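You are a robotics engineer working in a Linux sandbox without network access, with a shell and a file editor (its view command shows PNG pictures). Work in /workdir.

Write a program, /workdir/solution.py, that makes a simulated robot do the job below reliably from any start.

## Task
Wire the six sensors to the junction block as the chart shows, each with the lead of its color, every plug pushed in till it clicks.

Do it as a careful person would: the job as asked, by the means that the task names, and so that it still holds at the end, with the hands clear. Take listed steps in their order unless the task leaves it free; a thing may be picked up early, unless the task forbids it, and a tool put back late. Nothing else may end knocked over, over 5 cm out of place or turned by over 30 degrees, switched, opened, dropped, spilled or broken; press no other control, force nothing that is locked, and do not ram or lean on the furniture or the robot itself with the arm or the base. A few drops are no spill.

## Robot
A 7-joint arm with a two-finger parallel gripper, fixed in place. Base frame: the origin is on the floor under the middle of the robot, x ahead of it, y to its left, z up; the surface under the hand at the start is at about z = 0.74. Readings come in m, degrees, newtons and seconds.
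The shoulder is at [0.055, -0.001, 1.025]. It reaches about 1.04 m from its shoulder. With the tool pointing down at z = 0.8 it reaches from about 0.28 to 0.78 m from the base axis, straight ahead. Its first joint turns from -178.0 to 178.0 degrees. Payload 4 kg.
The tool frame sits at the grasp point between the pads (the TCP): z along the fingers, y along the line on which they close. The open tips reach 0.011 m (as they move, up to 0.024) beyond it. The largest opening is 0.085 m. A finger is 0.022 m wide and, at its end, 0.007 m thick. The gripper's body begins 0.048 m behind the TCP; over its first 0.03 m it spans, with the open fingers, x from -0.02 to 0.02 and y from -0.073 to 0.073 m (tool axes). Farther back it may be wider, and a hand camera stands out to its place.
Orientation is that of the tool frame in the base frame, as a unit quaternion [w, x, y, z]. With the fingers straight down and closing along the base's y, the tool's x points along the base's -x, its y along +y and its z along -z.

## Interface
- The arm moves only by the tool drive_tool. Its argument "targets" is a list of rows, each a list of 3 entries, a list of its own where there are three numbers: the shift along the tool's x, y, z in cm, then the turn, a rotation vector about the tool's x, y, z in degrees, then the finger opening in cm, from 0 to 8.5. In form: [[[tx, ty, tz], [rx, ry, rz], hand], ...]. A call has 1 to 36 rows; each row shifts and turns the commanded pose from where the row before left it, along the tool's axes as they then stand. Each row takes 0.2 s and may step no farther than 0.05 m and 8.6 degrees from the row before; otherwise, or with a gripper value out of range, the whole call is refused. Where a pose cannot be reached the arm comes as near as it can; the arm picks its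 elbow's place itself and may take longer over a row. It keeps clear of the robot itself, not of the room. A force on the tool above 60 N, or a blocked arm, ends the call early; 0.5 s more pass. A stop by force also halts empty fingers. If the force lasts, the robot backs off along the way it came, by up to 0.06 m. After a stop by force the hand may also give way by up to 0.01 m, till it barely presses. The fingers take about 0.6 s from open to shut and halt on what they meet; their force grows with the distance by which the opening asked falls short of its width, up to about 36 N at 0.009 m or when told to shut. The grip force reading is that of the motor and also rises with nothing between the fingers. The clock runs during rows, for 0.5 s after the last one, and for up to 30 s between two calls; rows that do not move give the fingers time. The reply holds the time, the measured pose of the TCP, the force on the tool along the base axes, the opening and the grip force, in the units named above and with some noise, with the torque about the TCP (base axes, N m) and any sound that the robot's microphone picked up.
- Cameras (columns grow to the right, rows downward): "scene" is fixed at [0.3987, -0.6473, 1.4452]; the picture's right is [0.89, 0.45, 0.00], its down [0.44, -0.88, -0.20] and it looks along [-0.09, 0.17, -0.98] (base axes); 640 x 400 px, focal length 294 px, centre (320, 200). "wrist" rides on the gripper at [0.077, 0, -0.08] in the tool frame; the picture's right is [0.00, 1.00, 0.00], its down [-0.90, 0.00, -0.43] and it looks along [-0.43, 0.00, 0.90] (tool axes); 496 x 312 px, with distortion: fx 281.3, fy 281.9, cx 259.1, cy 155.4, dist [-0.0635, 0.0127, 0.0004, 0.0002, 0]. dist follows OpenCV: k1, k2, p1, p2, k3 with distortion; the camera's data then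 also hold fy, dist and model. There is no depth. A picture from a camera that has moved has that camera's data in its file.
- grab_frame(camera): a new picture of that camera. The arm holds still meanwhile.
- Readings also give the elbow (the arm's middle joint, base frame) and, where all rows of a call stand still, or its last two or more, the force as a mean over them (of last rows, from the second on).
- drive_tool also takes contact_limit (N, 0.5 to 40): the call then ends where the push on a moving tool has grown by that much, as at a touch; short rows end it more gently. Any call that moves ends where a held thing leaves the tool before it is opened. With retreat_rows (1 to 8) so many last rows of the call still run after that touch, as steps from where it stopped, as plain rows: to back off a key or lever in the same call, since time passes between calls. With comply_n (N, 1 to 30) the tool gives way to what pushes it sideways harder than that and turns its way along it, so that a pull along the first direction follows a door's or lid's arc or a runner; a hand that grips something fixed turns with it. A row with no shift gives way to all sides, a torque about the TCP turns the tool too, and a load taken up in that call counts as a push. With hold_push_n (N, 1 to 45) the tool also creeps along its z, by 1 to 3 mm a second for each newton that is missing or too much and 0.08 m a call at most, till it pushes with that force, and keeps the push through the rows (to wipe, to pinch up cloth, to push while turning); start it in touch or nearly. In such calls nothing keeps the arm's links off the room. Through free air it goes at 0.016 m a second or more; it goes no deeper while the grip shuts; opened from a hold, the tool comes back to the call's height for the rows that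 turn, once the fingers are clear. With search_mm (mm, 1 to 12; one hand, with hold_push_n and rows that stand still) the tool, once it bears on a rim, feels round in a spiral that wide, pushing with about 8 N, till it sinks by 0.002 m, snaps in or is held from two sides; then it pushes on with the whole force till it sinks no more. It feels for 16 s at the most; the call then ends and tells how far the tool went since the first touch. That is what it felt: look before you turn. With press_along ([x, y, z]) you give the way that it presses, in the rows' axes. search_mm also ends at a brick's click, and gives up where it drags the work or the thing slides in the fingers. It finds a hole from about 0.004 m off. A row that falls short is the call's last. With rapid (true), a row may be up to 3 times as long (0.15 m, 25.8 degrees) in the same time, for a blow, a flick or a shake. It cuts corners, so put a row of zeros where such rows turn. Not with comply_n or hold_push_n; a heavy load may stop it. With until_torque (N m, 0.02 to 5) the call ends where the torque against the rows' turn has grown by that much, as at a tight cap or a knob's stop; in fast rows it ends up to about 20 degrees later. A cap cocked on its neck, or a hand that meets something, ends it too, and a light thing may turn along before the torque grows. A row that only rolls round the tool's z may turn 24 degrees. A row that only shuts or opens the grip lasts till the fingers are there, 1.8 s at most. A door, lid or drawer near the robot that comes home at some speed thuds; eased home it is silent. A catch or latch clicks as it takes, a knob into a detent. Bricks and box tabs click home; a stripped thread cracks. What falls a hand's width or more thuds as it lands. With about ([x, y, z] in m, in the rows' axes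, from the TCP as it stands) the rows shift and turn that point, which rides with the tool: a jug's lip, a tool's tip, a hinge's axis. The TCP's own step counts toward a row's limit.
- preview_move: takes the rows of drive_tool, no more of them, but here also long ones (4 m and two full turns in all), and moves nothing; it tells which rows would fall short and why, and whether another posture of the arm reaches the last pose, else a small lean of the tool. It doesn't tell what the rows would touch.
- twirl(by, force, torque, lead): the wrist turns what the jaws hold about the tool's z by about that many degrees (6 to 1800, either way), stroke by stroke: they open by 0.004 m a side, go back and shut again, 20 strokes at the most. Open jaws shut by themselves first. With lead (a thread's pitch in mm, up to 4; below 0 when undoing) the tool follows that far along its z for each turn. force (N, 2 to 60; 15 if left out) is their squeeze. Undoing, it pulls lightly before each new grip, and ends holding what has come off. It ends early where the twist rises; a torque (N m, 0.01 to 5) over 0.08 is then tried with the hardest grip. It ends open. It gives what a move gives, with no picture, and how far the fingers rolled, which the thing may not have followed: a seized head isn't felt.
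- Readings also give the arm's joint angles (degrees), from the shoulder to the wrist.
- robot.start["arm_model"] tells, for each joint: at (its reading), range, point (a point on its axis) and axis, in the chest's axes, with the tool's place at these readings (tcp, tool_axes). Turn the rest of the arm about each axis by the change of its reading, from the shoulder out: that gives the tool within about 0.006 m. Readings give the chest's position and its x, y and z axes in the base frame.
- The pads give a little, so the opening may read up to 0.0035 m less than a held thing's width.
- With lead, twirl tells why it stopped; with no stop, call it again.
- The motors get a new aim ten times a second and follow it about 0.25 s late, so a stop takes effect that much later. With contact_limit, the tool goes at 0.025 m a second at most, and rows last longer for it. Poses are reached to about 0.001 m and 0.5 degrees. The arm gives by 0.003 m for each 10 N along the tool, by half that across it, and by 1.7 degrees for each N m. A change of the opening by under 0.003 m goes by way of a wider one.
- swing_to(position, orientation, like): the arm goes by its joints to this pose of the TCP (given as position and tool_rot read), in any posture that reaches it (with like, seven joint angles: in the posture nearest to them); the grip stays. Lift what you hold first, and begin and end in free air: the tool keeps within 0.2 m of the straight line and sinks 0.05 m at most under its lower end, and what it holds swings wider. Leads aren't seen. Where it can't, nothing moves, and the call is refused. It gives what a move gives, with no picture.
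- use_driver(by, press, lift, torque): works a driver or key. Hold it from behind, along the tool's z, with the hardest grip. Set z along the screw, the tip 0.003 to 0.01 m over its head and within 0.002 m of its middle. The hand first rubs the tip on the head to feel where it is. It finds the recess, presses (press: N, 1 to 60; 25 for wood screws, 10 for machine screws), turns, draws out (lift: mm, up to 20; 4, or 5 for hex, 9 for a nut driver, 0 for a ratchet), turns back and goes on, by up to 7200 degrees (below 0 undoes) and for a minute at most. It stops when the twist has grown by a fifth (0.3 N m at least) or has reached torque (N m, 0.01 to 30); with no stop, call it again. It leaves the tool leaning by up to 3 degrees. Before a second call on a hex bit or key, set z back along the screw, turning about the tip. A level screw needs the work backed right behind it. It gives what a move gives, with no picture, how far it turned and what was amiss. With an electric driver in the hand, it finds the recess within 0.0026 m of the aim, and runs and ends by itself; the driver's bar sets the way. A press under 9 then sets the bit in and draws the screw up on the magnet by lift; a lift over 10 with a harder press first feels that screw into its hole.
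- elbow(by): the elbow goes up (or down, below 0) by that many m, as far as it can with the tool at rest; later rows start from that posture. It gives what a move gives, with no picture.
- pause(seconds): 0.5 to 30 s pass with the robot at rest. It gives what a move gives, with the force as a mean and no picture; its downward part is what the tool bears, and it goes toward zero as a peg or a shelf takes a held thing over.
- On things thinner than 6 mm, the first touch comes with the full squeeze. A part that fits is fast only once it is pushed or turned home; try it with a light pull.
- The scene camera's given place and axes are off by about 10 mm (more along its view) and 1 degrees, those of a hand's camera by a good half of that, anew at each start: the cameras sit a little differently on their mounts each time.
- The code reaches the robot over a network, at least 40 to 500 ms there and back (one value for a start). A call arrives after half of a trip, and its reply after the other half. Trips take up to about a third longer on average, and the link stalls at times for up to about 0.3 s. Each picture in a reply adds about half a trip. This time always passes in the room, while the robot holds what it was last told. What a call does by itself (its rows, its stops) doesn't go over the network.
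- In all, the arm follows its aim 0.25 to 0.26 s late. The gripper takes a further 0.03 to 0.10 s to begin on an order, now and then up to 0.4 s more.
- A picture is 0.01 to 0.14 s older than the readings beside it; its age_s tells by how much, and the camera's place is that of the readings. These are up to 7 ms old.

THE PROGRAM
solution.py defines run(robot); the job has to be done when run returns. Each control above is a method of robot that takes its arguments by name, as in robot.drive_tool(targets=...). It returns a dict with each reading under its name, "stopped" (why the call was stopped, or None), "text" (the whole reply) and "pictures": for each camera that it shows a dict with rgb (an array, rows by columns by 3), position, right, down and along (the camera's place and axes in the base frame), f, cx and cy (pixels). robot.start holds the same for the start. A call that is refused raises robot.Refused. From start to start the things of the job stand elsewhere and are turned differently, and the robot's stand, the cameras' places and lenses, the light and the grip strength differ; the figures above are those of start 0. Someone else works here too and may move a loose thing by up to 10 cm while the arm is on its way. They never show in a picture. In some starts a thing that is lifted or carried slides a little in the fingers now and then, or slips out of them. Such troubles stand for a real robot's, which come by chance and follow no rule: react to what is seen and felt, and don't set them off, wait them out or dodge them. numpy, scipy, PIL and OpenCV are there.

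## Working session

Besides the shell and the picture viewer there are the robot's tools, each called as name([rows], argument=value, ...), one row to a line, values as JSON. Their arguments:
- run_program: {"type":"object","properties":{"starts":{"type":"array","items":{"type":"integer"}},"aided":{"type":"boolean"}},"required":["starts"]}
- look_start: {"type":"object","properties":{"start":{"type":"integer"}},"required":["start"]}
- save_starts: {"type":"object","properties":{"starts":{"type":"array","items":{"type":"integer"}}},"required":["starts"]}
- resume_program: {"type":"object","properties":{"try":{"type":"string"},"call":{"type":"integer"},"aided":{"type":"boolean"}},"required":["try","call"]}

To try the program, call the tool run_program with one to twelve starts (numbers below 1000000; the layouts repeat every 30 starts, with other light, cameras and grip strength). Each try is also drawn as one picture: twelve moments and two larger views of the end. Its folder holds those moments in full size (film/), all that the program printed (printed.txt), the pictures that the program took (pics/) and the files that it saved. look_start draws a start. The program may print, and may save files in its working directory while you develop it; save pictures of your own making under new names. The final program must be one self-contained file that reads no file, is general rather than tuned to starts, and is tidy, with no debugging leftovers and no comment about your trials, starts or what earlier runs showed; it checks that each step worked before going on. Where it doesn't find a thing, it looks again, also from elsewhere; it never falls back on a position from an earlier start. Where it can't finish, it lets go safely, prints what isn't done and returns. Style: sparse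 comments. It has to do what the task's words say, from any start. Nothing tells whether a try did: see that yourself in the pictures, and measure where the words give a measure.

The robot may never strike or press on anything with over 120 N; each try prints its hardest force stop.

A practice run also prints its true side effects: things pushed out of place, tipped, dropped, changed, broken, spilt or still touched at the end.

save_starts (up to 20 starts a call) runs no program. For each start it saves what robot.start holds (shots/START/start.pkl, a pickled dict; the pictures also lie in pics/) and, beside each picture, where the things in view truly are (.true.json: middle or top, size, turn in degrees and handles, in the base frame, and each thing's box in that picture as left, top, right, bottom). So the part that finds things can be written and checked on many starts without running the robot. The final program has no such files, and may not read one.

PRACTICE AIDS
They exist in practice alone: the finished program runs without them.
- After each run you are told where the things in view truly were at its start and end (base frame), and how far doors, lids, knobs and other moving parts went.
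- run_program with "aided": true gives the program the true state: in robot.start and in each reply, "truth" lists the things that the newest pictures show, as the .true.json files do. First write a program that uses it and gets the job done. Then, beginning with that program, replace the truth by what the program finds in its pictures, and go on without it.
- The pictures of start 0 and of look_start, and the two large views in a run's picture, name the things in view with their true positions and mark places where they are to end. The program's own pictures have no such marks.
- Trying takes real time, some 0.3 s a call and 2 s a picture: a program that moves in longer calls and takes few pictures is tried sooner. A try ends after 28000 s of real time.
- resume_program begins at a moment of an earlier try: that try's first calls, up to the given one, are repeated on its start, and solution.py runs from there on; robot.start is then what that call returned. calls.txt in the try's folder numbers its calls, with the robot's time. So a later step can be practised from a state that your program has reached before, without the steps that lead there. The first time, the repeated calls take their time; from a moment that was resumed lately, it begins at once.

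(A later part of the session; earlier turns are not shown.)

```bash
cd /workdir/dev; cat p7_hand.py
```

```text
# -------------------------------------------------------------------- hand

ASTRIDE = 0.026     # opening on the way to a plug
PINCH = 0.014       # and to a cable with little room
HELD_AT = 0.0185    # a plug's axis beyond the TCP
CABLE = 0.006
HOP = 0.03          # along a cable; too short to pass over a plug
ALOFT = TABLE_Z + 0.33
STYLES = sorted((abs(tilt) / 30 + (tilt < 0) / 2 + abs(roll) / 9 + (opening < ASTRIDE) / 2, rad(tilt), rad(roll), opening)
                for tilt, roll, opening in product(range(-30, 41, 10), (0, -9, 9, -16, 16), (ASTRIDE, 0.021)))


class Grasp:
    """The open hand astride a plug, its tips no lower than floor."""

    def __init__(self, plug, style, floor):
        self.plug, self.style = plug, style
        self.cost, self.tilt, roll, self.opening = style
        self.R = R = np.column_stack([plug.axis, -plug.aside, -plug.above]) @ turn([roll, 0, 0]) @ turn([0, self.tilt, 0])
        self.up = unit(UP - R[2, 1] * R[:, 1])
        p = plug.centre - HELD_AT * R[:, 2]
        lowest = min((p + finger(self.opening, side)[0] @ R.T)[:, 2].min() for side in (-1, 1))
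        self.p = p + self.up * max(0.0, floor - lowest) / self.up[2]
        self.above = self.p - 0.09 * R[:, 2]
        self.depth = (plug.centre - self.p) @ R[:, 2]
        self.direct = False

    def sweep(self):
        ways = [-s * self.R[:, 2] for s in (0, 0.015, 0.03, 0.05, 0.09)] + [s * self.up for s in (0.02, 0.05, 0.1)]
        return [(self.p + way, self.R) for way in ways]


def in_hand(plug, p, R):
    """The plug in the tool's axes once the pads have squared it up."""
    return Plug(plug.colour, (plug.centre - p) @ R * [1, 0, 1], plug.axis @ R * [1, 0, 1], -UP)


def tool_for(held, centre, axis):
    """The tool pose that puts the held plug there, level."""
    goal = Plug(held.colour, centre, axis)
    R = np.column_stack([goal.axis, goal.aside, goal.above]) @ np.array([held.axis, held.aside, held.above])
    return centre - R @ held.centre, R


class Hand:
    """Moves about the bench, looks, and takes and lays down plugs."""

    def __init__(self, robot):
        self.robot, self.arm = robot, Arm(robot)
        self.kinematics = self.arm.kinematics
        self.mount = np.zeros(6)
        self.bench = None
        self.held = None

    def obstacles(self):
        return self.bench.solids() if self.bench else []

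    def room(self, poses, opening, solids=None):
        """For each pose, how far the hand is from the solids."""
        middles, radii = hand_balls(opening)
        points = np.array([p + middles @ R.T for p, R in poses])
        gaps = [(solid.distance(points) - radii).min(1) for solid in (self.obstacles() if solids is None else solids)]
        return np.min(gaps + [np.ones(len(poses))], 0)

    def reaches(self, p, R):
        q = self.kinematics.solve(p, R)
        return q is not None and all(solid.distance(self.kinematics.forearm(q)).min() > 0.065 for solid in self.obstacles())

    def free(self, p, R, margin=0.015):
        return self.room([(p, R)], self.arm.opening)[0] > margin and self.reaches(p, R)

    def in_sight(self, grasp):
        """Whether the camera sees the plug from above the grasp."""
        line = np.linspace(grasp.plug.at([0.022, 0, PLUG_HALF]), grasp.above + grasp.R @ CAMERA_IN_TOOL, 30)
        return all(solid.distance(line).min() > 0.004 for solid in self.obstacles())

    def way_to(self, p, R):
        """Poses that lead to a pose, over whatever stands between."""
        near, opening = self.kinematics.near, max(self.arm.opening, self.arm.width)
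        ends = [(self.arm.position, self.arm.axes), (p, R)]
        needed = min(0.03, *self.room(ends, opening)) - 0.003
        lowest = TABLE_Z + (0.18 if np.linalg.norm((p - ends[0][0])[:2]) > 0.13 else 0.09)
        for level in np.arange(lowest, TABLE_Z + 0.46, 0.06):
            raised = [near(q + (level - q[2]) * UP, axes) for q, axes in ends if q[2] < level]
            poses = route([ends[0], *raised, ends[1]])
            if self.room(poses, opening).min() >= needed:
                return [near(*pose) for pose in poses[:-1]] + [(p, R)]
        raise Trouble("no free way")

    def swing_over(self, p, R):
        """Goes by the joints, which also sets the elbow right, if that way is free."""
        q = self.kinematics.solve(p, R)
        if q is None:
            return False
        poses = [self.kinematics.forward(between)[:2] for between in np.linspace(self.arm.joints, q, 16)]
        return self.room(poses, 0.085).min() > 0.03 and min(at[2] for at, _ in poses) > TABLE_Z + 0.2 and self.arm.swing(p, R)

    def travel(self, p, R):
        arm, kinematics = self.arm, self.kinematics
        if not kinematics.stable(arm.joints) or not kinematics.stable(kinematics.solve(p, R)) and p[2] > ALOFT - 0.06:
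            self.rise(ALOFT - 0.05)
            over = (p, R) if p[2] > ALOFT - 0.06 else kinematics.near(p + (ALOFT - 0.05 - p[2]) * UP, R)
            if self.swing_over(*over) and arm.miss(p, R)[0] < 0.005:
                return
        if not arm.follow(self.way_to(p, R)) or arm.miss(p, R)[0] > 0.01:
            raise Trouble("the arm did not get there")

    def rise(self, level=ALOFT):
        arm = self.arm
        if arm.position[2] < level - 0.01:
            poses = route([(arm.position, arm.axes), (arm.position + (level - arm.position[2]) * UP, arm.axes)])
            arm.follow([self.kinematics.near(*pose) for pose in poses])

    def carry(self, stops, guarded=True):
        """Takes what is held through the stops; if guarded, slowly and halting at a pull."""
        arm, near = self.arm, self.kinematics.near
        poses = [near(*pose) for pose in route([(arm.position, arm.axes)] + [near(*stop) for stop in stops])]
        if not (arm.follow(poses, step=0.02, swivel=5.0, contact_limit=6) if guarded else arm.glide(poses, 0.014)):
            raise Trouble("the lead caught or slipped")

    def look(self, solids=None):
        self.arm.drive([], rest=1 if abs(self.arm.width - self.arm.opening) < 0.005 or self.held else 3)
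        view = View(self.robot.grab_frame(camera="wrist")["pictures"]["wrist"], self.arm, self.mount)
        view.sort_colours(self.obstacles() if solids is None else solids)
        return view

    def look_at(self, point, distance, yaw=None, tilts=(25, 35, 15, 45, 55), solids=None):
        self.arm.opening = 0.085
        for farther, tilt in product((0, 0.08, 0.16), tilts):
            pose = pose_to_see(point, bearing(point) if yaw is None else yaw, rad(tilt), distance + farther)
            if self.free(*pose):
                try:
                    self.travel(*pose)
                    return self.look(solids)
                except Trouble:
                    self.rise()
        return None

    def spot(self, expected, stand, R):
        """A view from a stand, the plug in it that is most like the expected one, and the others of its colour."""
        self.travel(stand, R)
        view = self.look()
        seen = plugs_in(view, expected.colour, expected.centre, 0.18, expected.centre[2])
        plug = min((plug for plug in seen if plug.axis @ expected.axis > 0.8), default=None,
                   key=lambda plug: np.linalg.norm((plug.centre - expected.centre) @ np.column_stack([expected.axis, 2 * expected.aside])))
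        return view, plug, [other for other in seen if other is not plug]

    def sight(self, grasp):
        """The plug as two close views show it, the second from straight above the grasp."""
        expected, R = grasp.plug, grasp.R
        self.arm.opening = grasp.opening
        aside = unit(R[:, 1] * [1, 1, 0])
        shifts = [s * aside + h * UP for s, h in product((0.1, -0.1), (0.03, 0.08))] + [0.05 * UP - 0.07 * R[:, 0], 0.1 * UP]
        stand = next((grasp.above + shift for shift in shifts if self.free(grasp.above + shift, R)), grasp.above)
        before, first, _ = self.spot(expected, stand, R)
        view, plug, others = self.spot(expected, grasp.above, R)
        self.bench.loose = [other for other in self.bench.loose if other is not expected]
        if plug is None:
            raise Trouble("the plug is not where it was")
        plug = first and locate(first, plug, [before, view]) or plug
        self.bench.note([plug.inspect(view)] + others)
        return plug

    def close_on(self, p, R, widths):
        """Comes down onto a pose and grips a thing of such a width."""
        arm, opening, back = self.arm, self.arm.opening, -R[:, 2]
        if arm.miss(p + 0.09 * back, R)[0] > 0.015:
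            self.travel(p + 0.07 * back, R)
        arm.settle(p + 0.03 * back, R, 0.001)
        if arm.move(p, step=0.004, contact_limit=6):
            arm.settle(p, R, 0.0, tries=1)
        elif (arm.position - p) @ back < CABLE + 0.001:
            arm.shift(0.0015 * back)
        else:
            arm.shift(0.08 * back)
            raise Trouble("something is in the fingers' way")
        for _ in range(2):
            arm.grip(0.0)
            if widths[0] < arm.width < widths[1]:
                return
            too_wide = arm.width > widths[0]
            arm.grip(opening)
            if not too_wide:
                break
            arm.shift(0.005 * back)   # above a cable that lies alongside
        arm.shift(0.08 * back)
        raise Trouble("the fingers caught too much") if too_wide else Empty("the fingers missed")

    def take(self, grasp):
        self.arm.opening = grasp.opening
        self.close_on(grasp.p, grasp.R, (0.012, 0.0175 if grasp.plug.crowded else 0.0225))   # it may stand on an edge
        self.held = in_hand(grasp.plug, self.arm.position, self.arm.axes)

    def work_along(self, grasp):
        """Takes in the cable, hand over hand at the place of a grasp, till a plug sits squarely in the fingers."""
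        arm, nominal = self.arm, in_hand(grasp.plug, grasp.p, grasp.R)
        self.held = None
        arm.regrip(grasp.p, grasp.R, ASTRIDE)
        lead = None   # how far the plug slides on while the fingers are open
        for _ in range(30):
            if not 0.001 < arm.width < 0.0225:
                break
            hop = HOP
            if arm.width > 0.012:
                self.held = nominal
                self.refit_held((0, 0.008, -0.008, 0.016, 0.022))
                offset = (self.held.centre - nominal.centre) @ nominal.axis
                if -0.004 < offset < 0.007:
                    return
                lead = 0.0 if lead is None else lead + offset
                hop, self.held = offset + lead, None
            arm.move(grasp.p - hop * grasp.plug.axis, step=0.015)
            arm.regrip(grasp.p, arm.axes, ASTRIDE)
        raise Trouble("no plug came into the fingers")

    def back_off(self, plug):
        """Draws a plug that was just taken out from under whatever its tip lay at."""
        over_tip = plug.at([PLUG_TIP, 0, 0.025])
        solid = min(self.bench.fixtures(), key=lambda solid: solid.distance(over_tip))
        if solid.distance(over_tip) < 0.006:
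            self.carry([(self.arm.position + 0.016 * solid.outward(over_tip) + 0.002 * UP, self.arm.axes)])

    def holds(self):
        return self.held is not None and self.arm.width > 0.011

    def release(self, opening=0.024):
        self.held = None
        self.arm.grip(opening)
        self.rise(self.arm.position[2] + 0.1)

    def refit_held(self, slides=(0, -0.008, 0.008)):
        """Looks at the plug in the fingers, in case it has slid."""
        arm, colour = self.arm, self.held.colour
        view = self.look(self.bench.fixtures())
        view.clear[colour] *= colour != "white"   # its body lies in the hand's shadow
        view.maps[colour] = ramp(view.maps[colour], 0.05, 0.4) * view.clear[colour]
        expected = self.held.carried(arm.position, arm.axes)
        steps = dict(along=0.002, aside=0.001, above=0.001, yaw=0.03, pitch=0.08)
        leeway = dict(along=0.004, aside=0.001, above=0.001, yaw=0.02, pitch=0.05)
        for along in slides:
            plug = fit_plug(expected.moved(along=along), [view], steps, leeway)
            if plug.nose > 0.6:
                break
        if not self.holds() or plug.nose < 0.6:
            raise Trouble("the plug does not sit well in the fingers")
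        local = plug.carried(-arm.position @ arm.axes, arm.axes.T)
        self.held = Plug(plug.colour, local.centre, local.axis, -UP)
```

```bash
cd /workdir/dev; cat p8_job.py
```

```text
# --------------------------------------------------------------------- job

TRIES = 10         # for each lead
SPAN = 0.34        # how far apart a lead's plugs may be put
HANGING = 0.55     # the height at which a lead hangs free
OVER_RAIL = 0.05   # and how much more it needs to clear the rail
NUDGE = 0.003      # how far a finger's back may push a loose plug aside
SIDES = {SENSORS: -1, BLOCK: 1}
STATIONS = {-1: [(-0.4, 0.15), (-0.4, -0.05)], 0: [(0, -0.03)], 1: [(0.4, -0.05), (0.4, 0.15)]}
EVERYWHERE = [*STATIONS[-1], *STATIONS[0], *STATIONS[1]]


class Job(Hand):
    def __init__(self, robot):
        super().__init__(robot)
        self.wiring = {}
        self.failures = dict.fromkeys(COLOURS, 0)
        self.missed = {colour: [] for colour in COLOURS}   # places where a plug could not be taken
        self.landed = {colour: [] for colour in COLOURS}   # and where a free end was set down

    # ---- getting to know the bench

    def find_rail(self):
        best = (0.0, None)
        for z, side in product((1.24, 1.3), (0, -40, 40, -75, 75)):
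            if self.arm.swing(0.46 * heading(rad(side)) + z * UP, tool_axes(rad(side), rad(25))):
                best = max(best, rail_in(self.look([])), key=lambda found: found[0])
            if best[0] > 0.62:
                break
        if best[0] < 0.5:
            raise Trouble("the sensors and the block are not in sight")
        return best[1]

    def view_chart(self, attempt=0):
        """Finds where the chart stands, and gives its lines if they can be read."""
        bench = self.bench
        u, distance = ((0, 0.45), (0.08, 0.38), (-0.08, 0.38), (0, 0.55))[attempt % 4]
        view = self.look_at(bench.place(u, 0.2, 0.13), distance, bench.yaw, (60, 50, 70), [])
        chart = view and chart_in(view, bench.origin, bench.yaw)
        if chart:
            bench.chart = chart
            return read_chart(view, chart)
        return None

    def measure_rows(self, attempt):
        rows, views = list(self.bench.rows.values()), []
        for k, row in enumerate(rows):
            view = self.look_at(row.centre, 0.24 + 0.02 * attempt, row.yaw)
            if view:
                views.append(view)
                yaws, lifts = row.yaw + rad(np.arange(-6, 7, 1.5)), np.linspace(-0.024, 0.024, 5)
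                score, found = match_tops(view, [(row.kind, 0)], row.centre, yaws, lifts, (0.36, 0.2), 0.002)
                rows[k] = found[0] if score > 0.6 else row
        for k, side in ((1, 1), (0, 1), (0, -1), (1, -1)):
            point = rows[k].sockets.mean(0)
            views.append(self.look_at(point, 0.2 + 0.01 * attempt, bearing(point) + side * rad(152 - 8 * attempt), (-15, -5, -25)))
        return survey([view for view in views if view], rows)

    def prepare(self):
        self.rise(TABLE_Z + 0.42)
        for attempt in range(4):
            self.bench = None
            self.bench = Bench(self.find_rail(), None)
            self.view_chart(attempt)
            measured = self.measure_rows(attempt)
            self.rise(TABLE_Z + 0.42)
            if measured:
                break
        else:
            raise Trouble("the sockets could not be measured")
        self.bench, self.mount = Bench(measured[0], self.bench.chart), measured[1]
        for attempt in range(8):
            self.wiring = self.view_chart(attempt) or {}
            if self.wiring:
                return
        raise Trouble("the chart could not be read")

    def unfinished(self):
        return [colour for colour in self.wiring if len(self.bench.ends_done(colour)) < 2]

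    def scan(self, places, distance=0.42):
        views = [self.look_at(self.bench.place(u, v), distance) for u, v in places]
        self.bench.record([view for view in views if view], self.unfinished())

    def side_of(self, point):
        return 1 if self.bench.local(point)[0] > 0 else -1

    # ---- planning

    def socket(self, colour, kind):
        row = self.bench.rows[kind]
        return row.sockets[self.wiring[colour][kind == BLOCK]], row.inward

    def offset(self, colour, kind):
        """How far the lead's socket in this row is from the middle of the rail."""
        return abs(self.bench.local(self.socket(colour, kind)[0])[0])

    def row_costs(self, plug):
        """A lead's free end stays clear of the rail if its first socket is an outer one, on the side to which it curls."""
        twins = [other.centre - plug.centre for other in self.bench.loose
                 if other.colour == plug.colour and 0.015 < np.linalg.norm(other.centre - plug.centre) < 0.3]
        curl = -np.sign(twins[0] @ plug.aside) if twins else 0
        return {kind: 70 * max(0.0, 0.15 - self.offset(plug.colour, kind)) + 1.75 * (1 - curl * side)
                + 1.0 * (side != self.side_of(plug.centre)) for kind, side in SIDES.items()}

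    def row_for(self, plug):
        done = self.bench.ends_done(plug.colour)
        return min((kind for kind in SIDES if kind not in done), key=self.row_costs(plug).get)

    def anchor(self, colour):
        """Where the cable leaves the lead's seated plug, if it has one."""
        done = self.bench.ends_done(colour)
        return self.bench.seated[colour, done[0]].at([-0.03, 0, 0]) if done else None

    def before(self, held, kind, gap, height=0.0):
        """The tool pose with the held plug's tip this far before its socket."""
        socket, inward = self.socket(held.colour, kind)
        return tool_for(held, socket - (PLUG_TIP + gap) * inward + height * UP, inward)

    def fits(self, held, kind, margin=0.004):
        home, hover = self.before(held, kind, SEATED - PLUG_TIP), self.before(held, kind, 0.03, 0.07)
        return held.axis[0] > 0.7 and self.room([home], 0.024)[0] > margin and self.reaches(*home) and self.reaches(*hover)

    def plan(self, plug, styles=STYLES):
        """The cheapest grasp of a plug, or None; it gets more wary with each miss at that place."""
        solids, others = self.obstacles(), [other.solid() for other in self.bench.loose if other is not plug]
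        misses = sum(np.linalg.norm(plug.centre - place) < 0.015 for place in self.missed[plug.colour])
        begun = bool(self.bench.ends_done(plug.colour))
        floor = TABLE_Z + (CABLE + 0.0005 if plug.crowded and misses else 0.0015)
        best = None
        for style in styles if misses < 3 - begun else ():
            if best and style[0] >= best.cost:
                break
            grasp = Grasp(plug, style, floor)
            room, spare = (self.room(grasp.sweep(), grasp.opening, things).min() - 0.002 * misses for things in (solids, others))
            if (room > 0.001 and spare > -NUDGE and grasp.depth < 0.027
                    and self.reaches(grasp.p, grasp.R) and self.reaches(grasp.above, grasp.R)):
                grasp.direct = self.fits(in_hand(plug, grasp.p, grasp.R), self.row_for(plug))
                grasp.cost += 200 * max(0.0, 0.006 - min(room, spare)) + 800 * max(0.0, 0.001 - spare)
                grasp.cost += 2 * (not grasp.direct) + 3 * (not self.in_sight(grasp)) + 2 * misses
                if (grasp.direct or not begun) and (not best or grasp.cost < best.cost):
                    best = grasp
        return best

    def landing(self, colour, kind):
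        """Where the free end can best come down while the other goes to this row, and how cramped it is there."""
        bench, side, first = self.bench, SIDES[kind], self.offset(colour, kind)
        clutter = bench.clutter(colour)
        options = []
        for u, v in product(np.arange(0.38, max(0.495 - 0.02 * self.failures[colour], 0.455), 0.01), np.arange(-0.06, 0.041, 0.01)):
            rest = min(u, first + 0.28)
            trail = [(u, v + 0.03), (u, v), (rest, v - 0.01), (0.8 * rest + 0.2 * first, v - 0.08)]
            cramped = bench.read(clutter, np.array([bench.place(side * a, b) for a, b in trail])).mean()
            tried = sum(max(0.0, 0.06 - np.linalg.norm(bench.place(side * u, v) - spot)) for spot in self.landed[colour])
            options.append((cramped + 0.25 * np.hypot(u - 0.41, v + 0.02) + 0.4 * (u - rest) + tried, side * u, v))
        cost, u, v = min(options)
        return bench.place(u, v), cost

    def urgency(self, colour):
        """Leads go first that lie where the wiring will run, or that could be pushed off the table."""
        u, v = self.bench.extent(colour).T
        return 4 * ramp(np.sum((abs(u) < 0.3) & (v < 0.06)), 50, 300) + 8 * self.bench.peril(colour)

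    def due(self):
        """The leads to work on now: a half-wired one, or else those whose plugs would not pin another lead under them."""
        colours = [colour for colour in self.unfinished() if self.failures[colour] < TRIES]
        extents = {colour: self.bench.extent(colour).T for colour in colours}

        def pins(colour, other):
            u, v = extents[other]
            return any(np.sum((v < 0) & (side * u > 0) & (side * u < self.offset(colour, kind) + 0.02)) > 25 for kind, side in SIDES.items())

        return ([colour for colour in colours if self.bench.ends_done(colour)]
                or [colour for colour in colours if not any(pins(colour, other) for other in colours if other != colour)] or colours)

    def choose(self, colours):
        """The grasp that promises least trouble, or None."""
        options = []
        for colour in colours:
            covered = self.bench.covered_by(colour, [other for other in self.unfinished() if other != colour])
            for plug in self.bench.loose:
                grasp = plug.colour == colour and self.plan(plug)
                if grasp:
                    cost = 0.4 * grasp.cost + 0.8 * plug.crowded + 4 * plug.covered + 9 * min(covered, 1.5) + 1.5 * self.failures[colour]
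                    if not self.bench.ends_done(colour):
                        kind = self.row_for(plug)
                        cost += 0.4 * self.row_costs(plug)[kind] + 25 * self.landing(colour, kind)[1] - self.urgency(colour)
                    options.append((cost, grasp))
        return min(options, key=lambda option: option[0])[1] if options else None

    # ---- moving leads

    def hang(self, foot, lean):
        """Lifts the held lead till it hangs free above a place, or beside it if the lead catches."""
        arm, bench = self.arm, self.bench
        u, v, _ = bench.local(foot)
        self.carry([(arm.position + 0.05 * UP, arm.axes)])
        for du, dv in ((0, 0), (0, -0.08), (0.08, -0.04), (-0.08, -0.04)):
            top = bench.place(u + du, v + dv, HANGING + OVER_RAIL * (abs(u + du) < 0.34))
            with suppress(Trouble):
                return self.carry([(bench.place(u + du, v + dv, 0.24), arm.axes), (top, tool_axes(bearing(top), lean / 2 + rad(35)))])
            if not self.holds():
                break
        raise Trouble("the lead caught or slipped")

    def lay(self, kind, lean):
        """Sets the hanging lead's free end on the table and draws the rest toward the robot; gives that place."""
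        bench, side = self.bench, SIDES[kind]
        spot, _ = self.landing(self.held.colour, kind)
        self.landed[self.held.colour].append(spot)
        (u, v, _), (here, _, _) = bench.local(np.array([spot, self.arm.position])) * [side, 1, 1]

        def pose(u, v, height, yaw=25, tilt=lean / 2 + rad(30)):
            return bench.place(side * u, v, height), tool_axes(bench.yaw + side * rad(yaw), tilt)

        if here < 0.34:
            self.carry([pose(max(here, -0.36), 0, HANGING + OVER_RAIL)], guarded=False)
            self.carry([pose(way, 0, HANGING + OVER_RAIL) for way in (0, 0.37) if way > here], guarded=False)
        self.carry([pose(u, v + 0.035, HANGING)], guarded=False)
        self.carry([pose(u, v + 0.035, 0.48), pose(u - 0.085, v - 0.07, 0.32),
                    pose(self.offset(self.held.colour, kind) + 0.02, -0.11, 0.18, 12, lean)], guarded=False)
        return spot

    def cross_over(self, anchor):
        """Brings the held end of a half-wired lead above its other end."""
        arm, bench = self.arm, self.bench
        u, v, _ = bench.local(arm.position)
        R = tool_axes(bench.yaw, np.arcsin(np.clip(arm.axes[2, 0], 0, 0.6)))
        first = bench.local(anchor)[0]
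        self.carry([(arm.position + 0.06 * UP, arm.axes),
                    (bench.place(0.75 * u + 0.25 * first, -0.1 if v < 0.03 else 0.6 * v, 0.18), arm.axes),
                    (bench.place(first, -0.1, 0.22), R)])

    def resting_places(self, former):
        """Clear spots nearby and headings for the held plug, the best first; if it had a former line, well beside that."""
        arm, bench, anchor = self.arm, self.bench, self.anchor(self.held.colour)
        points, cost = bench.spots(self.held.colour)
        way = np.linalg.norm((points - arm.position - arm.axes @ self.held.centre)[:, :2], axis=1)
        cost += 0.4 * way + 2 * np.maximum(np.linalg.norm(points[:, :2], axis=1) - 0.74, 0)
        if former:
            cost += 2 * np.maximum(0.1 - abs((points - former.centre) @ former.aside), 0)
        if anchor is None:
            u, v, _ = bench.local(points).T
            cost += np.maximum(0.08 - v, 0) + np.maximum(abs(u) - 0.42, 0)
        else:
            cost += 10 * (np.linalg.norm(points - anchor, axis=1) > SPAN)
        facing = bearing(arm.axes @ self.held.axis)
        options = [(cost[k] + 0.02 * abs(wrap(yaw - facing)) + 0.1 * (anchor is None and not bench.open_ahead(points[k], yaw)), k, yaw)
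                   for k in np.argsort(cost)[:120:2] for yaw in bearing(points[k]) + rad(np.array([0, 30, -30, 60, -60]))]
        return [(points[k], yaw) for _, k, yaw in sorted(options)]

    def lower(self, former=None):
        """Brings the held plug down on a clear spot; gives it as it lies there."""
        arm, tried = self.arm, []
        for spot, yaw in self.resting_places(former):
            plug = Plug(self.held.colour, spot + PLUG_HALF * UP, heading(yaw))
            p, R = tool_for(self.held, plug.centre + 0.001 * UP, plug.axis)
            if all(np.linalg.norm(spot - other) > 0.05 for other in tried) and self.free(p, R) and self.reaches(p + 0.1 * UP, R):
                for level in (p[2] + 0.05, p[2] + 0.16):
                    stops = [(arm.position + max(0.0, level - arm.position[2]) * UP, arm.axes),
                             (p + 0.05 * plug.axis + (level - p[2]) * UP, R), (p + 0.02 * UP, R)]
                    if self.room(route(stops), arm.width).min() > 0.01:
                        self.carry(stops)
                        arm.shift(p - arm.position, step=0.004, contact_limit=4)
                        if arm.position[2] < p[2] + 0.003 or len(tried) == 2:
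                            return plug
                        tried.append(spot)
                        break
        raise Trouble("no place to lay the plug")

    def take_anew(self, former):
        """Moves the held plug or cable to a clear spot and takes a square hold of the plug there; gives that grasp."""
        self.missed[former.colour] = []
        self.bench.forget(former.colour)
        grasp = self.plan(self.lower(former), [style for style in STYLES if style[2] == 0])
        if not grasp:
            raise Trouble("the plug is hemmed in")
        self.work_along(grasp)
        return grasp

    def necks(self, colour):
        """Grips right behind one of two plugs that touch, with a finger between their cables."""
        for plug, twin in permutations(self.bench.plugs(colour), 2):
            if np.linalg.norm(twin.centre - plug.centre) < 0.03 and plug.axis @ twin.axis > 0.8:
                line = Plug(colour, plug.centre, plug.axis + twin.axis)
                ahead, gap = np.array([line.axis, line.aside]) @ (twin.centre - plug.centre)
                if ahead > -0.008:
                    yield line.at([-0.037, np.sign(gap) * min(0.0, abs(gap) / 2 - 0.0107), -PLUG_HALF]), line.axis, PINCH

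    def stretches(self, colour, strands):
        """Grips where so many strands of a lead's cable lie by themselves, those close behind a plug first."""
        bench = self.bench
        places = bench.extent(colour)
        points = bench.origin + places @ [bench.along, bench.inward]
        heads = np.array(bench.heads(colour) or [bench.place(0, 1)])
        ways, nearest = cKDTree(heads).query(points)
        cost = abs(ways - 0.065) + bench.read(bench.clutter(colour), points) + 0.3 * abs(abs(places[:, 0]) - 0.43)
        cost += np.random.default_rng(self.failures[colour]).uniform(0, 0.02, len(points))
        cost += 5 * np.maximum(np.linalg.norm(points[:, :2], axis=1) - 0.88, 0)
        for k in np.argsort(cost)[::9]:
            around = points[np.linalg.norm(points - points[k], axis=1) < 0.012]
            middle = around.mean(0)
            spread, axes = np.linalg.eigh(np.cov((around - middle)[:, :2].T, bias=True))
            along = heading(bearing(axes[:, 1] * np.copysign(1, axes[:, 1] @ (heads[nearest[k]] - middle)[:2])))
            for opening in (ASTRIDE, PINCH) if spread[0] < (0.0025 * strands) ** 2 and spread[1] > 0.0058 ** 2 else ():
                steps = product((-0.011, 0, 0.011), np.outer((-1, 1), np.linspace(0.004 + 0.004 * strands, opening * 0.6 + 0.008, 6)).ravel())
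                if bench.read(bench.layers["table"], middle + np.array(list(steps)) @ [along, np.cross(UP, along)]).min() > 0.3:
                    yield middle, along, opening

    def hold_for(self, colour):
        """Tool pose and opening to grip a loose lead by its cable, if possible with the camera toward the nearer plug."""
        for holds in (chain(self.necks(colour), self.stretches(colour, 1)), self.stretches(colour, 2)):
            untried = [hold for hold in holds if all(np.linalg.norm((hold[0] - place)[:2]) > 0.008 for place in self.missed[colour])]
            for way, (middle, along, opening), tilt in product((1, -1), untried, rad(np.array([0, 15, 30, 40]))):
                R = tool_axes(bearing(way * along), tilt * np.sign(way * along @ middle))
                p = middle + (0.001 + 0.011 * np.sin(tilt)) * UP - FINGER_TIP * R[:, 2]
                if all(self.room([(at, R)], opening)[0] > 0.004 and self.reaches(at, R) for at in (p, p - 0.07 * R[:, 2])):
                    return p, R, opening
        raise Trouble("the lead offers no hold")

    def take_by_cable(self, colour):
        """Grips a loose lead by its cable and works along to a plug; gives the grasp of that."""
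        arm, bench = self.arm, self.bench
        for _ in range(2):
            place = self.hold_for(colour)[0]
            head = min(bench.heads(colour), key=lambda head: np.linalg.norm(head - place), default=place)
            self.scan([bench.local((place + head) / 2 if np.linalg.norm(head - place) < 0.15 else place)[:2]], 0.24)
            p, R, arm.opening = self.hold_for(colour)
            if np.linalg.norm(p - place) < 0.04:
                break
        hold = Plug(colour, [*(p + FINGER_TIP * R[:, 2])[:2], TABLE_Z + PLUG_HALF], R[:, 0] * [1, 1, 0])
        self.missed[colour].append(hold.centre)
        self.close_on(p, R, (0.001, 0.012))
        self.held = in_hand(hold, arm.position, arm.axes)
        return self.take_anew(hold)

    # ---- picking up

    def pick_up(self, grasp):
        """Looks at the plug again and takes it; gives the grasp used."""
        colour, place = grasp.plug.colour, grasp.plug.centre
        if self.bench.chart.solid().distance(grasp.p) < 0.12:
            self.view_chart()
        try:
            for _ in range(3):
                expected, plug = grasp.plug, self.sight(grasp)
                grasp = self.plan(plug, [grasp.style]) or self.plan(plug)
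                if not grasp:
                    break
                if np.linalg.norm(plug.centre - expected.centre) < 0.02:
                    self.take(grasp)
                    return grasp
            self.missed[colour] += [place] * 2 * (grasp is None)
            raise Trouble("the plug is hemmed in")
        except Trouble:
            self.missed[colour].append(place)
            raise

    # ---- plugging in

    def line_up(self, kind):
        """Brings the held plug before its socket, looking till it is found where it is thought to be."""
        for _ in range(3):
            tip = self.held.at([PLUG_TIP, 0, 0])
            self.carry([self.before(self.held, kind, 0.025, 0.02)])
            self.refit_held()
            if not self.fits(self.held, kind, -0.002):
                raise Trouble("the plug has turned in the fingers")
            if np.linalg.norm(self.held.at([PLUG_TIP, 0, 0]) - tip) < 0.003:
                break
        self.carry([self.before(self.held, kind, 0.012)])
        self.arm.settle(*self.before(self.held, kind, 0.004))

    def push_home(self, kind):
        arm = self.arm
        inward = self.bench.rows[kind].inward
        home, _ = self.before(self.held, kind, SEATED - PLUG_TIP)
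        along = (arm.axes.T @ inward).tolist()
        arm.sounds.clear()
        arm.drive([], rest=3, hold_push_n=24, search_mm=6, press_along=along)
        if not arm.clicked() and (home - arm.position) @ inward < 0.008:
            arm.drive([], rest=8, hold_push_n=30, press_along=along)
        arm.drive([], rest=2)

    def stays(self, kind):
        """Whether the held plug holds in its socket against a light pull."""
        arm, inward, pushed = self.arm, self.bench.rows[kind].inward, self.arm.position
        if self.holds():
            arm.shift(-0.01 * inward, step=0.0007, contact_limit=5 + max(0.0, -arm.force @ inward))
        return self.holds() and (pushed - arm.position) @ inward < 0.003

    def seat(self, kind, regripped=False):
        """Pushes the held plug in and lets go if it stays; one that stays without a click is pushed once more."""
        colour = self.held.colour
        socket, inward = self.socket(colour, kind)
        self.push_home(kind)
        if not self.stays(kind):
            self.arm.shift(-0.025 * inward, step=0.003, contact_limit=20)
            return False
        self.bench.seated[colour, kind] = Plug(colour, socket - SEATED * inward, inward)
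        self.release()
        return self.arm.clicked() or regripped or self.reseat(colour, kind)

    def take_seated(self, colour, kind):
        plug = self.bench.seated[colour, kind]
        try:
            self.take(Grasp(plug.moved(along=-0.001), STYLES[0], TABLE_Z))
        except Empty:
            del self.bench.seated[colour, kind]
            raise
        del self.bench.seated[colour, kind]
        self.held = self.held.moved(along=0.001)

    def reseat(self, colour, kind):
        """Takes a fresh, square hold of a plug in its socket and pushes again."""
        self.take_seated(colour, kind)
        return self.seat(kind, regripped=True)

    def plug_in(self, kind):
        self.carry([self.before(self.held, kind, 0.05, 0.13), self.before(self.held, kind, 0.03, 0.07)])
        for _ in range(3):
            self.line_up(kind)
            if self.seat(kind):
                return
        raise Trouble("the plug did not go in")

    def wire(self, grasp):
        """Seats the plug that was just taken."""
        bench, colour = self.bench, grasp.plug.colour
        self.back_off(grasp.plug)
        if not grasp.direct:
            grasp = self.take_anew(grasp.plug)
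        side, kind, anchor = self.side_of(grasp.plug.centre), self.row_for(grasp.plug), self.anchor(colour)
        bench.forget(colour)
        places = STATIONS[side]
        if anchor is None:
            self.hang(grasp.plug.at([-0.06, 0, 0]), grasp.tilt)
            places = (SIDES[kind] != side) * places + [bench.local(self.lay(kind, grasp.tilt))[:2]]
        else:
            self.cross_over(anchor)
        self.plug_in(kind)
        self.scan(places)

    def start_over(self, colour):
        """Pulls a half-wired lead out again and lays its free end anew, every other time by way of the other row."""
        bench, kind = self.bench, self.bench.ends_done(colour)[0]
        self.take_seated(colour, kind)
        self.arm.shift(-0.03 * bench.rows[kind].inward, step=0.002, contact_limit=20)
        bench.forget(colour)
        self.missed[colour] = []
        try:
            self.hang(bench.place(SIDES[kind] * 0.3, -0.14), 0.0)
            if len(self.landed[colour]) % 2 == 0:
                kind = BLOCK if kind == SENSORS else SENSORS
            spot = self.lay(kind, 0.0)
        finally:
            if self.holds():
                self.plug_in(kind)
        self.scan([bench.local(spot)[:2]])

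    def let_go(self):
        """Leaves whatever is held on the table and lifts the hand."""
        arm = self.arm
        if self.holds():
            with suppress(Trouble):
                self.lower()
                self.release()
        if arm.opening == 0:
            if arm.width > 0.001:
                if arm.position[2] > TABLE_Z + 0.3 and not (self.held and self.bench.ends_done(self.held.colour)):
                    arm.move(self.bench.place(0.43 * self.side_of(arm.position), 0.05, 0.3), step=0.01, contact_limit=15)
                arm.shift((TABLE_Z + 0.03 - arm.position[2]) * UP, step=0.005, contact_limit=15)
            self.release()
        self.rise(TABLE_Z + 0.2)

    def search(self, colour):
        """Looks again, closer and wherever the lead shows, till a plug of it can be grasped."""
        bench, done = self.bench, self.bench.ends_done(colour)
        if done:
            side = SIDES[done[0]]
            for places, distance in (([(side * 0.36, -0.02)], 0.3), (STATIONS[side], 0.42), ([(side * 0.22, -0.08)], 0.26),
                                     ([(side * 0.08, -0.07)], 0.3)):
                self.scan(places, distance)
                grasp = self.choose([colour])
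                if grasp:
                    break
            return grasp
        self.scan(EVERYWHERE)
        places = [*product((-0.5, -0.3, -0.1, 0.1, 0.3, 0.5), (-0.1, 0.1)), *product((-0.5, -0.3, 0.3, 0.5), (0.3,))]
        shown = bench.extent(colour)
        for place in places:
            grasp = self.choose([colour])
            if grasp:
                return grasp
            if not len(shown) or np.linalg.norm(shown - place, axis=1).min() < 0.12:
                self.scan([place], 0.3)
        return self.choose([colour])

    def advance(self):
        """Does the next step; tells whether any was left."""
        colours = self.due()
        if not colours:
            return False
        grasp = self.choose(colours)
        colour = grasp.plug.colour if grasp else min(colours, key=self.failures.get)
        try:
            grasp = grasp or self.search(colour)
            self.failures[colour] += not (grasp and grasp.direct)
            if grasp:
                self.wire(self.pick_up(grasp))
            elif self.bench.ends_done(colour):
                self.start_over(colour)
            else:
                self.wire(self.take_by_cable(colour))
        except Trouble:
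            self.failures[colour] += 1
            self.let_go()
            self.scan(EVERYWHERE)
        return True

    # ---- checking

    def doubtful(self):
        """The seated plugs that don't look it from either of two views."""
        bench, doubts = self.bench, []
        for kind, row in bench.rows.items():
            plugs = {key: plug for key, plug in bench.seated.items() if key[1] == kind}
            for distance, skew in ((0.22, 0), (0.27, 0.5)):
                view = plugs and self.look_at(row.sockets.mean(0) - SEATED * row.inward, distance, row.yaw + skew, solids=bench.fixtures())
                for key, plug in list(plugs.items()) if view else []:
                    seen = fit_plug(plug, [view], dict(along=0.002, aside=0.001, yaw=0.03))
                    if seen.body > 0.55 and np.linalg.norm(seen.centre - plug.centre) < 0.002:
                        del plugs[key]
            doubts += plugs
        return doubts

    def work(self):
        self.prepare()
        for _ in range(3):
            self.scan(EVERYWHERE)
            while self.advance():
                pass
            for colour, kind in self.doubtful():
                try:
                    self.reseat(colour, kind) or self.plug_in(kind)
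                except Trouble:
                    self.let_go()
            if all(self.failures[colour] >= TRIES for colour in self.unfinished()):
                break


def run(robot):
    job = Job(robot)
    try:
        job.work()
    except (Trouble, robot.Refused) as trouble:
        print("Stopped:", trouble)
    job.let_go()
    job.rise()
    left = job.unfinished() if job.wiring else COLOURS
    print("Not wired: the " + ", ".join(left) + " lead" if left else "All six sensors are wired.")
```

```bash
cd /workdir/dev; cat p1_base.py
```

```text
"""Wires six sensors to a junction block as the chart behind them shows."""
from contextlib import suppress
from itertools import chain, combinations, permutations, product

import cv2
import numpy as np
from scipy import ndimage
from scipy.optimize import least_squares, linear_sum_assignment, minimize
from scipy.spatial import ConvexHull, cKDTree
from scipy.spatial.transform import Rotation, Slerp

UP = np.array([0.0, 0.0, 1.0])
rad = np.radians


class Trouble(Exception):
    """A step that did not work."""


class Empty(Trouble):
    """The fingers closed on nothing."""


# ---------------------------------------------------------------- geometry

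def unit(v):
    v = np.asarray(v, float)
    return v / np.linalg.norm(v)


def heading(yaw):
    return np.array([np.cos(yaw), np.sin(yaw), 0.0])


def bearing(v):
    return float(np.arctan2(v[1], v[0]))


def wrap(angle):
    return (angle + np.pi) % (2 * np.pi) - np.pi


def turn(rotvec):
    return cv2.Rodrigues(np.asarray(rotvec, float))[0]


def rotvec(matrix):
    return Rotation.from_matrix(matrix).as_rotvec()


def tool_axes(yaw, tilt=0.0):
    """Fingers down and leaning by tilt toward yaw, the camera on that side."""
    z = np.sin(tilt) * heading(yaw) - np.cos(tilt) * UP
    x = np.cos(tilt) * heading(yaw) + np.sin(tilt) * UP
    return np.column_stack([x, np.cross(z, x), z])


def box(origin, across, along, xs, ys, zs):
    return np.array([origin + x * across + y * along + z * UP for x, y, z in product(xs, ys, zs)])


class Solid:
    """A convex thing to keep clear of; `looks` names the tints it may be mistaken for."""

    def __init__(self, corners, looks=()):
        self.corners, self.looks = corners, looks
        self.planes = ConvexHull(corners).equations

    def distance(self, points):
        return (points @ self.planes[:, :3].T + self.planes[:, 3]).max(-1)

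    def outward(self, point):
        return self.planes[np.argmax(self.planes @ [*point, 1]), :3]


def climb(score, steps):
    """The offsets from zero at which score is highest, and its value there."""
    steps = np.array(steps, float)
    x = np.zeros(len(steps))
    for size in (1.0, 0.4):
        simplex = x + size * np.vstack([np.zeros(len(x)), np.eye(len(x))])
        result = minimize(lambda y: -score(y * steps), x, method="Nelder-Mead",
                          options=dict(initial_simplex=simplex, xatol=0.04, fatol=np.inf, maxfev=60 * len(x)))
        x = result.x
    return x * steps, -result.fun


# --------------------------------------------------------------------- arm

FINGER_TIP = 0.0243   # beyond the TCP, when nearly shut
TABLE_Z = 0.74


def finger(opening, side):
    """Four corners at each of five cross-sections of a finger, from its tip back, in tool axes."""
    gap, back = opening / 2, 0.0133 * (opening / 0.085) ** 3
    sections = [(0.011, gap, gap + 0.0075, FINGER_TIP - back), (0.012, gap, gap + 0.013, 0.013 - back),
                (0.014, gap, gap + 0.016, -0.005 - back), (0.02, gap - 0.005, gap + 0.033, -0.027 - back),
                (0.02, 0.0, 0.066 + 0.15 * gap, -0.068 - back)]
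    return np.array([[(a * x, side * y, z) for a in (-1, 1) for y in (inner, outer)] for x, inner, outer, z in sections])


def hand_balls(opening):
    """Middles (tool axes) and radii of balls that cover the fingers, the cameras and the wrist."""
    ends = np.array([finger(opening, side) for side in (-1, 1)])
    cuts = np.concatenate([ends[:, :-1] * s + ends[:, 1:] * (1 - s) for s in np.linspace(0, 1, 5)])
    rim = [np.outer((a, 1 - a), (b, 1 - b)).ravel() for a, b in product(np.linspace(0, 1, 5), (0, 0.5, 1)) if a % 1 * (b % 1) == 0]
    fingers = (np.array(rim) @ cuts).reshape(-1, 3)
    rest = np.array([(0, 0, -z, 0.043) for z in np.arange(0.1, 0.32, 0.035)]
                    + [(0.05, 0, -0.1, 0.022), (0.085, 0, -0.093, 0.026), (-0.055, 0, -0.13, 0.025),
                       (0.06, -0.03, -0.18, 0.028), (0.06, 0.03, -0.18, 0.028)])
    return np.vstack([fingers, rest[:, :3]]), np.concatenate([np.zeros(len(fingers)), rest[:, 3]])


def cylindrical(p, R):
    """A pose as bearing, radius, height, yaw against the bearing, and lean."""
    side = bearing(p)
    R = turn(-side * UP) @ R
    hinge = np.cross(-UP, R[:, 2])
    lean = hinge * np.arccos(np.clip(-R[2, 2], -1, 1)) / max(np.linalg.norm(hinge), 1e-9)
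    return np.array([side, np.hypot(p[0], p[1]), p[2], bearing(turn(-lean) @ R[:, 0]), lean[0], lean[1]])


def route(stops):
    """Poses from stop to stop that go round the robot and keep the last joint off its limit."""
    poses = []
    for start, goal in zip(stops, stops[1:]):
        a, b = cylindrical(*start), cylindrical(*goal)
        n = int(max(np.linalg.norm(goal[0] - start[0]) / 0.035, np.abs(b - a)[3:].max() / 0.11)) + 1
        for side, r, z, yaw, *lean in np.linspace(a, b, n + 1)[1:]:
            poses.append((r * heading(side) + z * UP, turn(side * UP) @ turn([*lean, 0]) @ tool_axes(yaw)))
    return poses


class Kinematics:
    def __init__(self, start):
        model = start["arm_model"]
        chest = np.array(start["chest position"])
        frame = np.array(start["chest axes"]).T
        self.at = rad(model["at"])
        self.low, self.high = rad(model["range"]).T
        self.points = np.array(model["point"]) @ frame.T + chest
        self.axes = np.array([unit(frame @ a) for a in model["axis"]])
        self.tcp = frame @ model["tcp"] + chest
        self.tool = Rotation.from_matrix(frame @ np.array(model["tool_axes"]).T).as_matrix()

    def forward(self, q):
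        R, t = np.eye(3), np.zeros(3)
        points, axes = [], []
        for point, axis, angle in zip(self.points, self.axes, q - self.at):
            points.append(R @ point + t)
            axes.append(R @ axis)
            R = R @ turn(axis * angle)
            t = points[-1] - R @ point
        p = R @ self.tcp + t
        axes = np.array(axes)
        return p, R @ self.tool, np.hstack([np.cross(axes, p - np.array(points)), axes]).T, points

    def solve(self, p, R, margin=rad(4)):
        """Joint angles with the elbow up that reach the pose, or None."""
        side = bearing(p - 0.3 * R[:, 2])
        q = np.array([side, 0.7, 0.0, 1.5, 0.0, 0.6, wrap(bearing(R[:, 1]) + np.pi / 2 - side)])
        low, high = self.low + margin, self.high - margin
        low[3] = max(low[3], rad(18))
        weights = np.array([1.0, 1.0, 0.3, 1.0, 0.5, 1.0, 1.0])
        for _ in range(60):
            at, axes, J, _ = self.forward(q)
            error = np.concatenate([p - at, 0.3 * rotvec(R @ axes.T)])
            if np.linalg.norm(error) < 5e-4:
                return q
            J[3:] *= 0.3
            free = weights.copy()
            for _ in range(2):
                step = free * (J.T @ np.linalg.solve((J * free) @ J.T + 1e-4 * np.eye(6), error))
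                free[((q <= low) & (step < 0)) | ((q >= high) & (step > 0))] = 0
            q = np.clip(q + step * min(1.0, 0.4 / max(np.abs(step).max(), 1e-9)), low, high)
        return None

    def forearm(self, q):
        points = self.forward(q)[3]
        return np.linspace(points[3], points[5], 8)

    @staticmethod
    def stable(q):
        """Whether the elbow is up and ahead of the shoulder; rows keep such a posture."""
        return q is not None and q[1] > rad(7) and abs(q[2]) < rad(75)

    def near(self, p, R):
        """The pose itself or else one close to it that a stable posture reaches."""
        outward = heading(bearing(p))
        shifts = (0, -0.05, -0.1, -0.15) + (0.05, 0.1) * bool(p[2] > TABLE_Z + 0.3)
        for lean, shift in sorted(product(range(-60, 61, 10), shifts), key=lambda x: abs(x[0]) + 500 * abs(x[1])):
            pose = p + shift * outward, turn(rad(lean) * np.cross(outward, UP)) @ R
            if self.stable(self.solve(*pose)):
                return pose
        return p, R


class Arm:
    """Drives the tool to poses in the base frame."""

    def __init__(self, robot):
        self.robot = robot
        self.kinematics = Kinematics(robot.start)
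        self.sounds = []
        self.read(robot.start)
        self.opening = min(0.085, self.width)

    def read(self, reply):
        self.reply = reply
        self.position = np.array(reply["position"], float)
        w, x, y, z = reply["tool_rot"]
        self.axes = Rotation.from_quat([x, y, z, w]).as_matrix()
        self.force = np.array(reply.get("mean force", reply["contact_force"]), float)
        self.width, self.joints = reply["width"], rad(reply["joint angles"])
        if reply.get("heard"):
            self.sounds.append(str(reply["heard"]))
        return reply

    def clicked(self):
        return any("snap" in sound or "click" in sound for sound in self.sounds)

    def drive(self, rows, rest=0, opening=None, **options):
        """Runs rows of (shift, turn), with another opening if one is given, then rests; tells whether all of them ran."""
        rows = [[(100 * shift).tolist(), np.degrees(spin).tolist(), 100 * (opening or self.opening)] for shift, spin in rows]
        rows += [[[0, 0, 0], [0, 0, 0], 100 * self.opening]] * rest
        for i in range(0, len(rows), 36):
            reply = self.read(self.robot.drive_tool(targets=rows[i:i + 36], **options))
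            if reply["stopped"] or "out of reach" in reply["text"]:
                return False
        return True

    def follow(self, poses, step=0.04, swivel=8.0, **options):
        rows, p0, R0 = [], self.position, self.axes
        for p, R in poses:
            spin = rotvec(R0.T @ R)
            n = int(max(np.linalg.norm(p - p0) / step, np.degrees(np.linalg.norm(spin)) / swivel)) + 1
            rows += [((R0 @ turn(spin * i / n)).T @ (p - p0) / n, spin / n) for i in range(n)]
            p0, R0 = p, R
        return self.drive(rows, **options)

    def glide(self, poses, step):
        """Follows the poses with soft starts and stops, so that what hangs from the hand doesn't swing."""
        places, axes = zip((self.position, self.axes), *poses)
        turns = Rotation.from_matrix(np.array(axes))
        rows = np.maximum(np.linalg.norm(np.diff(places, axis=0), axis=1) / step, (turns[:-1].inv() * turns[1:]).magnitude() / rad(5))
        marks = np.cumsum([0, *(rows + 1e-6)])
        calls = int(marks[-1] / 29) + 1
        progress = np.cumsum(np.tile(np.convolve(np.ones(int(marks[-1] / calls) + 1), np.ones(6)), calls))
        for times in np.split(progress / progress[-1] * marks[-1], calls):
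            between = np.column_stack([np.interp(times, marks, x) for x in np.transpose(places)])
            if not self.follow(zip(between, Slerp(marks, turns)(times).as_matrix())):
                return False
        return True

    def move(self, p, R=None, **options):
        return self.follow([(p, self.axes if R is None else R)], **options)

    def shift(self, by, step=0.04, **options):
        n = int(np.linalg.norm(by) / step) + 1
        return self.drive([(self.axes.T @ by / n, np.zeros(3))] * n, **options)

    def miss(self, p, R):
        return np.linalg.norm(p - self.position), np.degrees(np.linalg.norm(rotvec(R @ self.axes.T)))

    def settle(self, p, R, within=0.0005, tries=4):
        """Corrects the pose till the readings agree with it."""
        for _ in range(tries):
            off, askew = self.miss(p, R)
            if off < within and askew < 0.5:
                break
            self.move(p, R if askew > 0.4 else self.axes, step=0.02, rest=1)
        off, askew = self.miss(p, R)
        return off < 0.003 and askew < 2

    def grip(self, opening):
        self.opening = opening
        self.drive([], rest=2)

    def regrip(self, p, R, opening):
        """Opens, moves and shuts in one call, so that what lies between the fingers has no time to slide off."""
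        self.opening = 0.0
        self.follow([(self.position, self.axes), (p, R)], rest=2, opening=opening)

    def swing(self, p, R):
        q = self.kinematics.solve(p, R)
        if q is None:
            return False
        x, y, z, w = Rotation.from_matrix(R).as_quat().tolist()
        try:
            self.read(self.robot.swing_to(position=p.tolist(), orientation=[w, x, y, z], like=np.degrees(q).tolist()))
        except self.robot.Refused:
            return False
        return self.miss(p, R)[0] < 0.01
```

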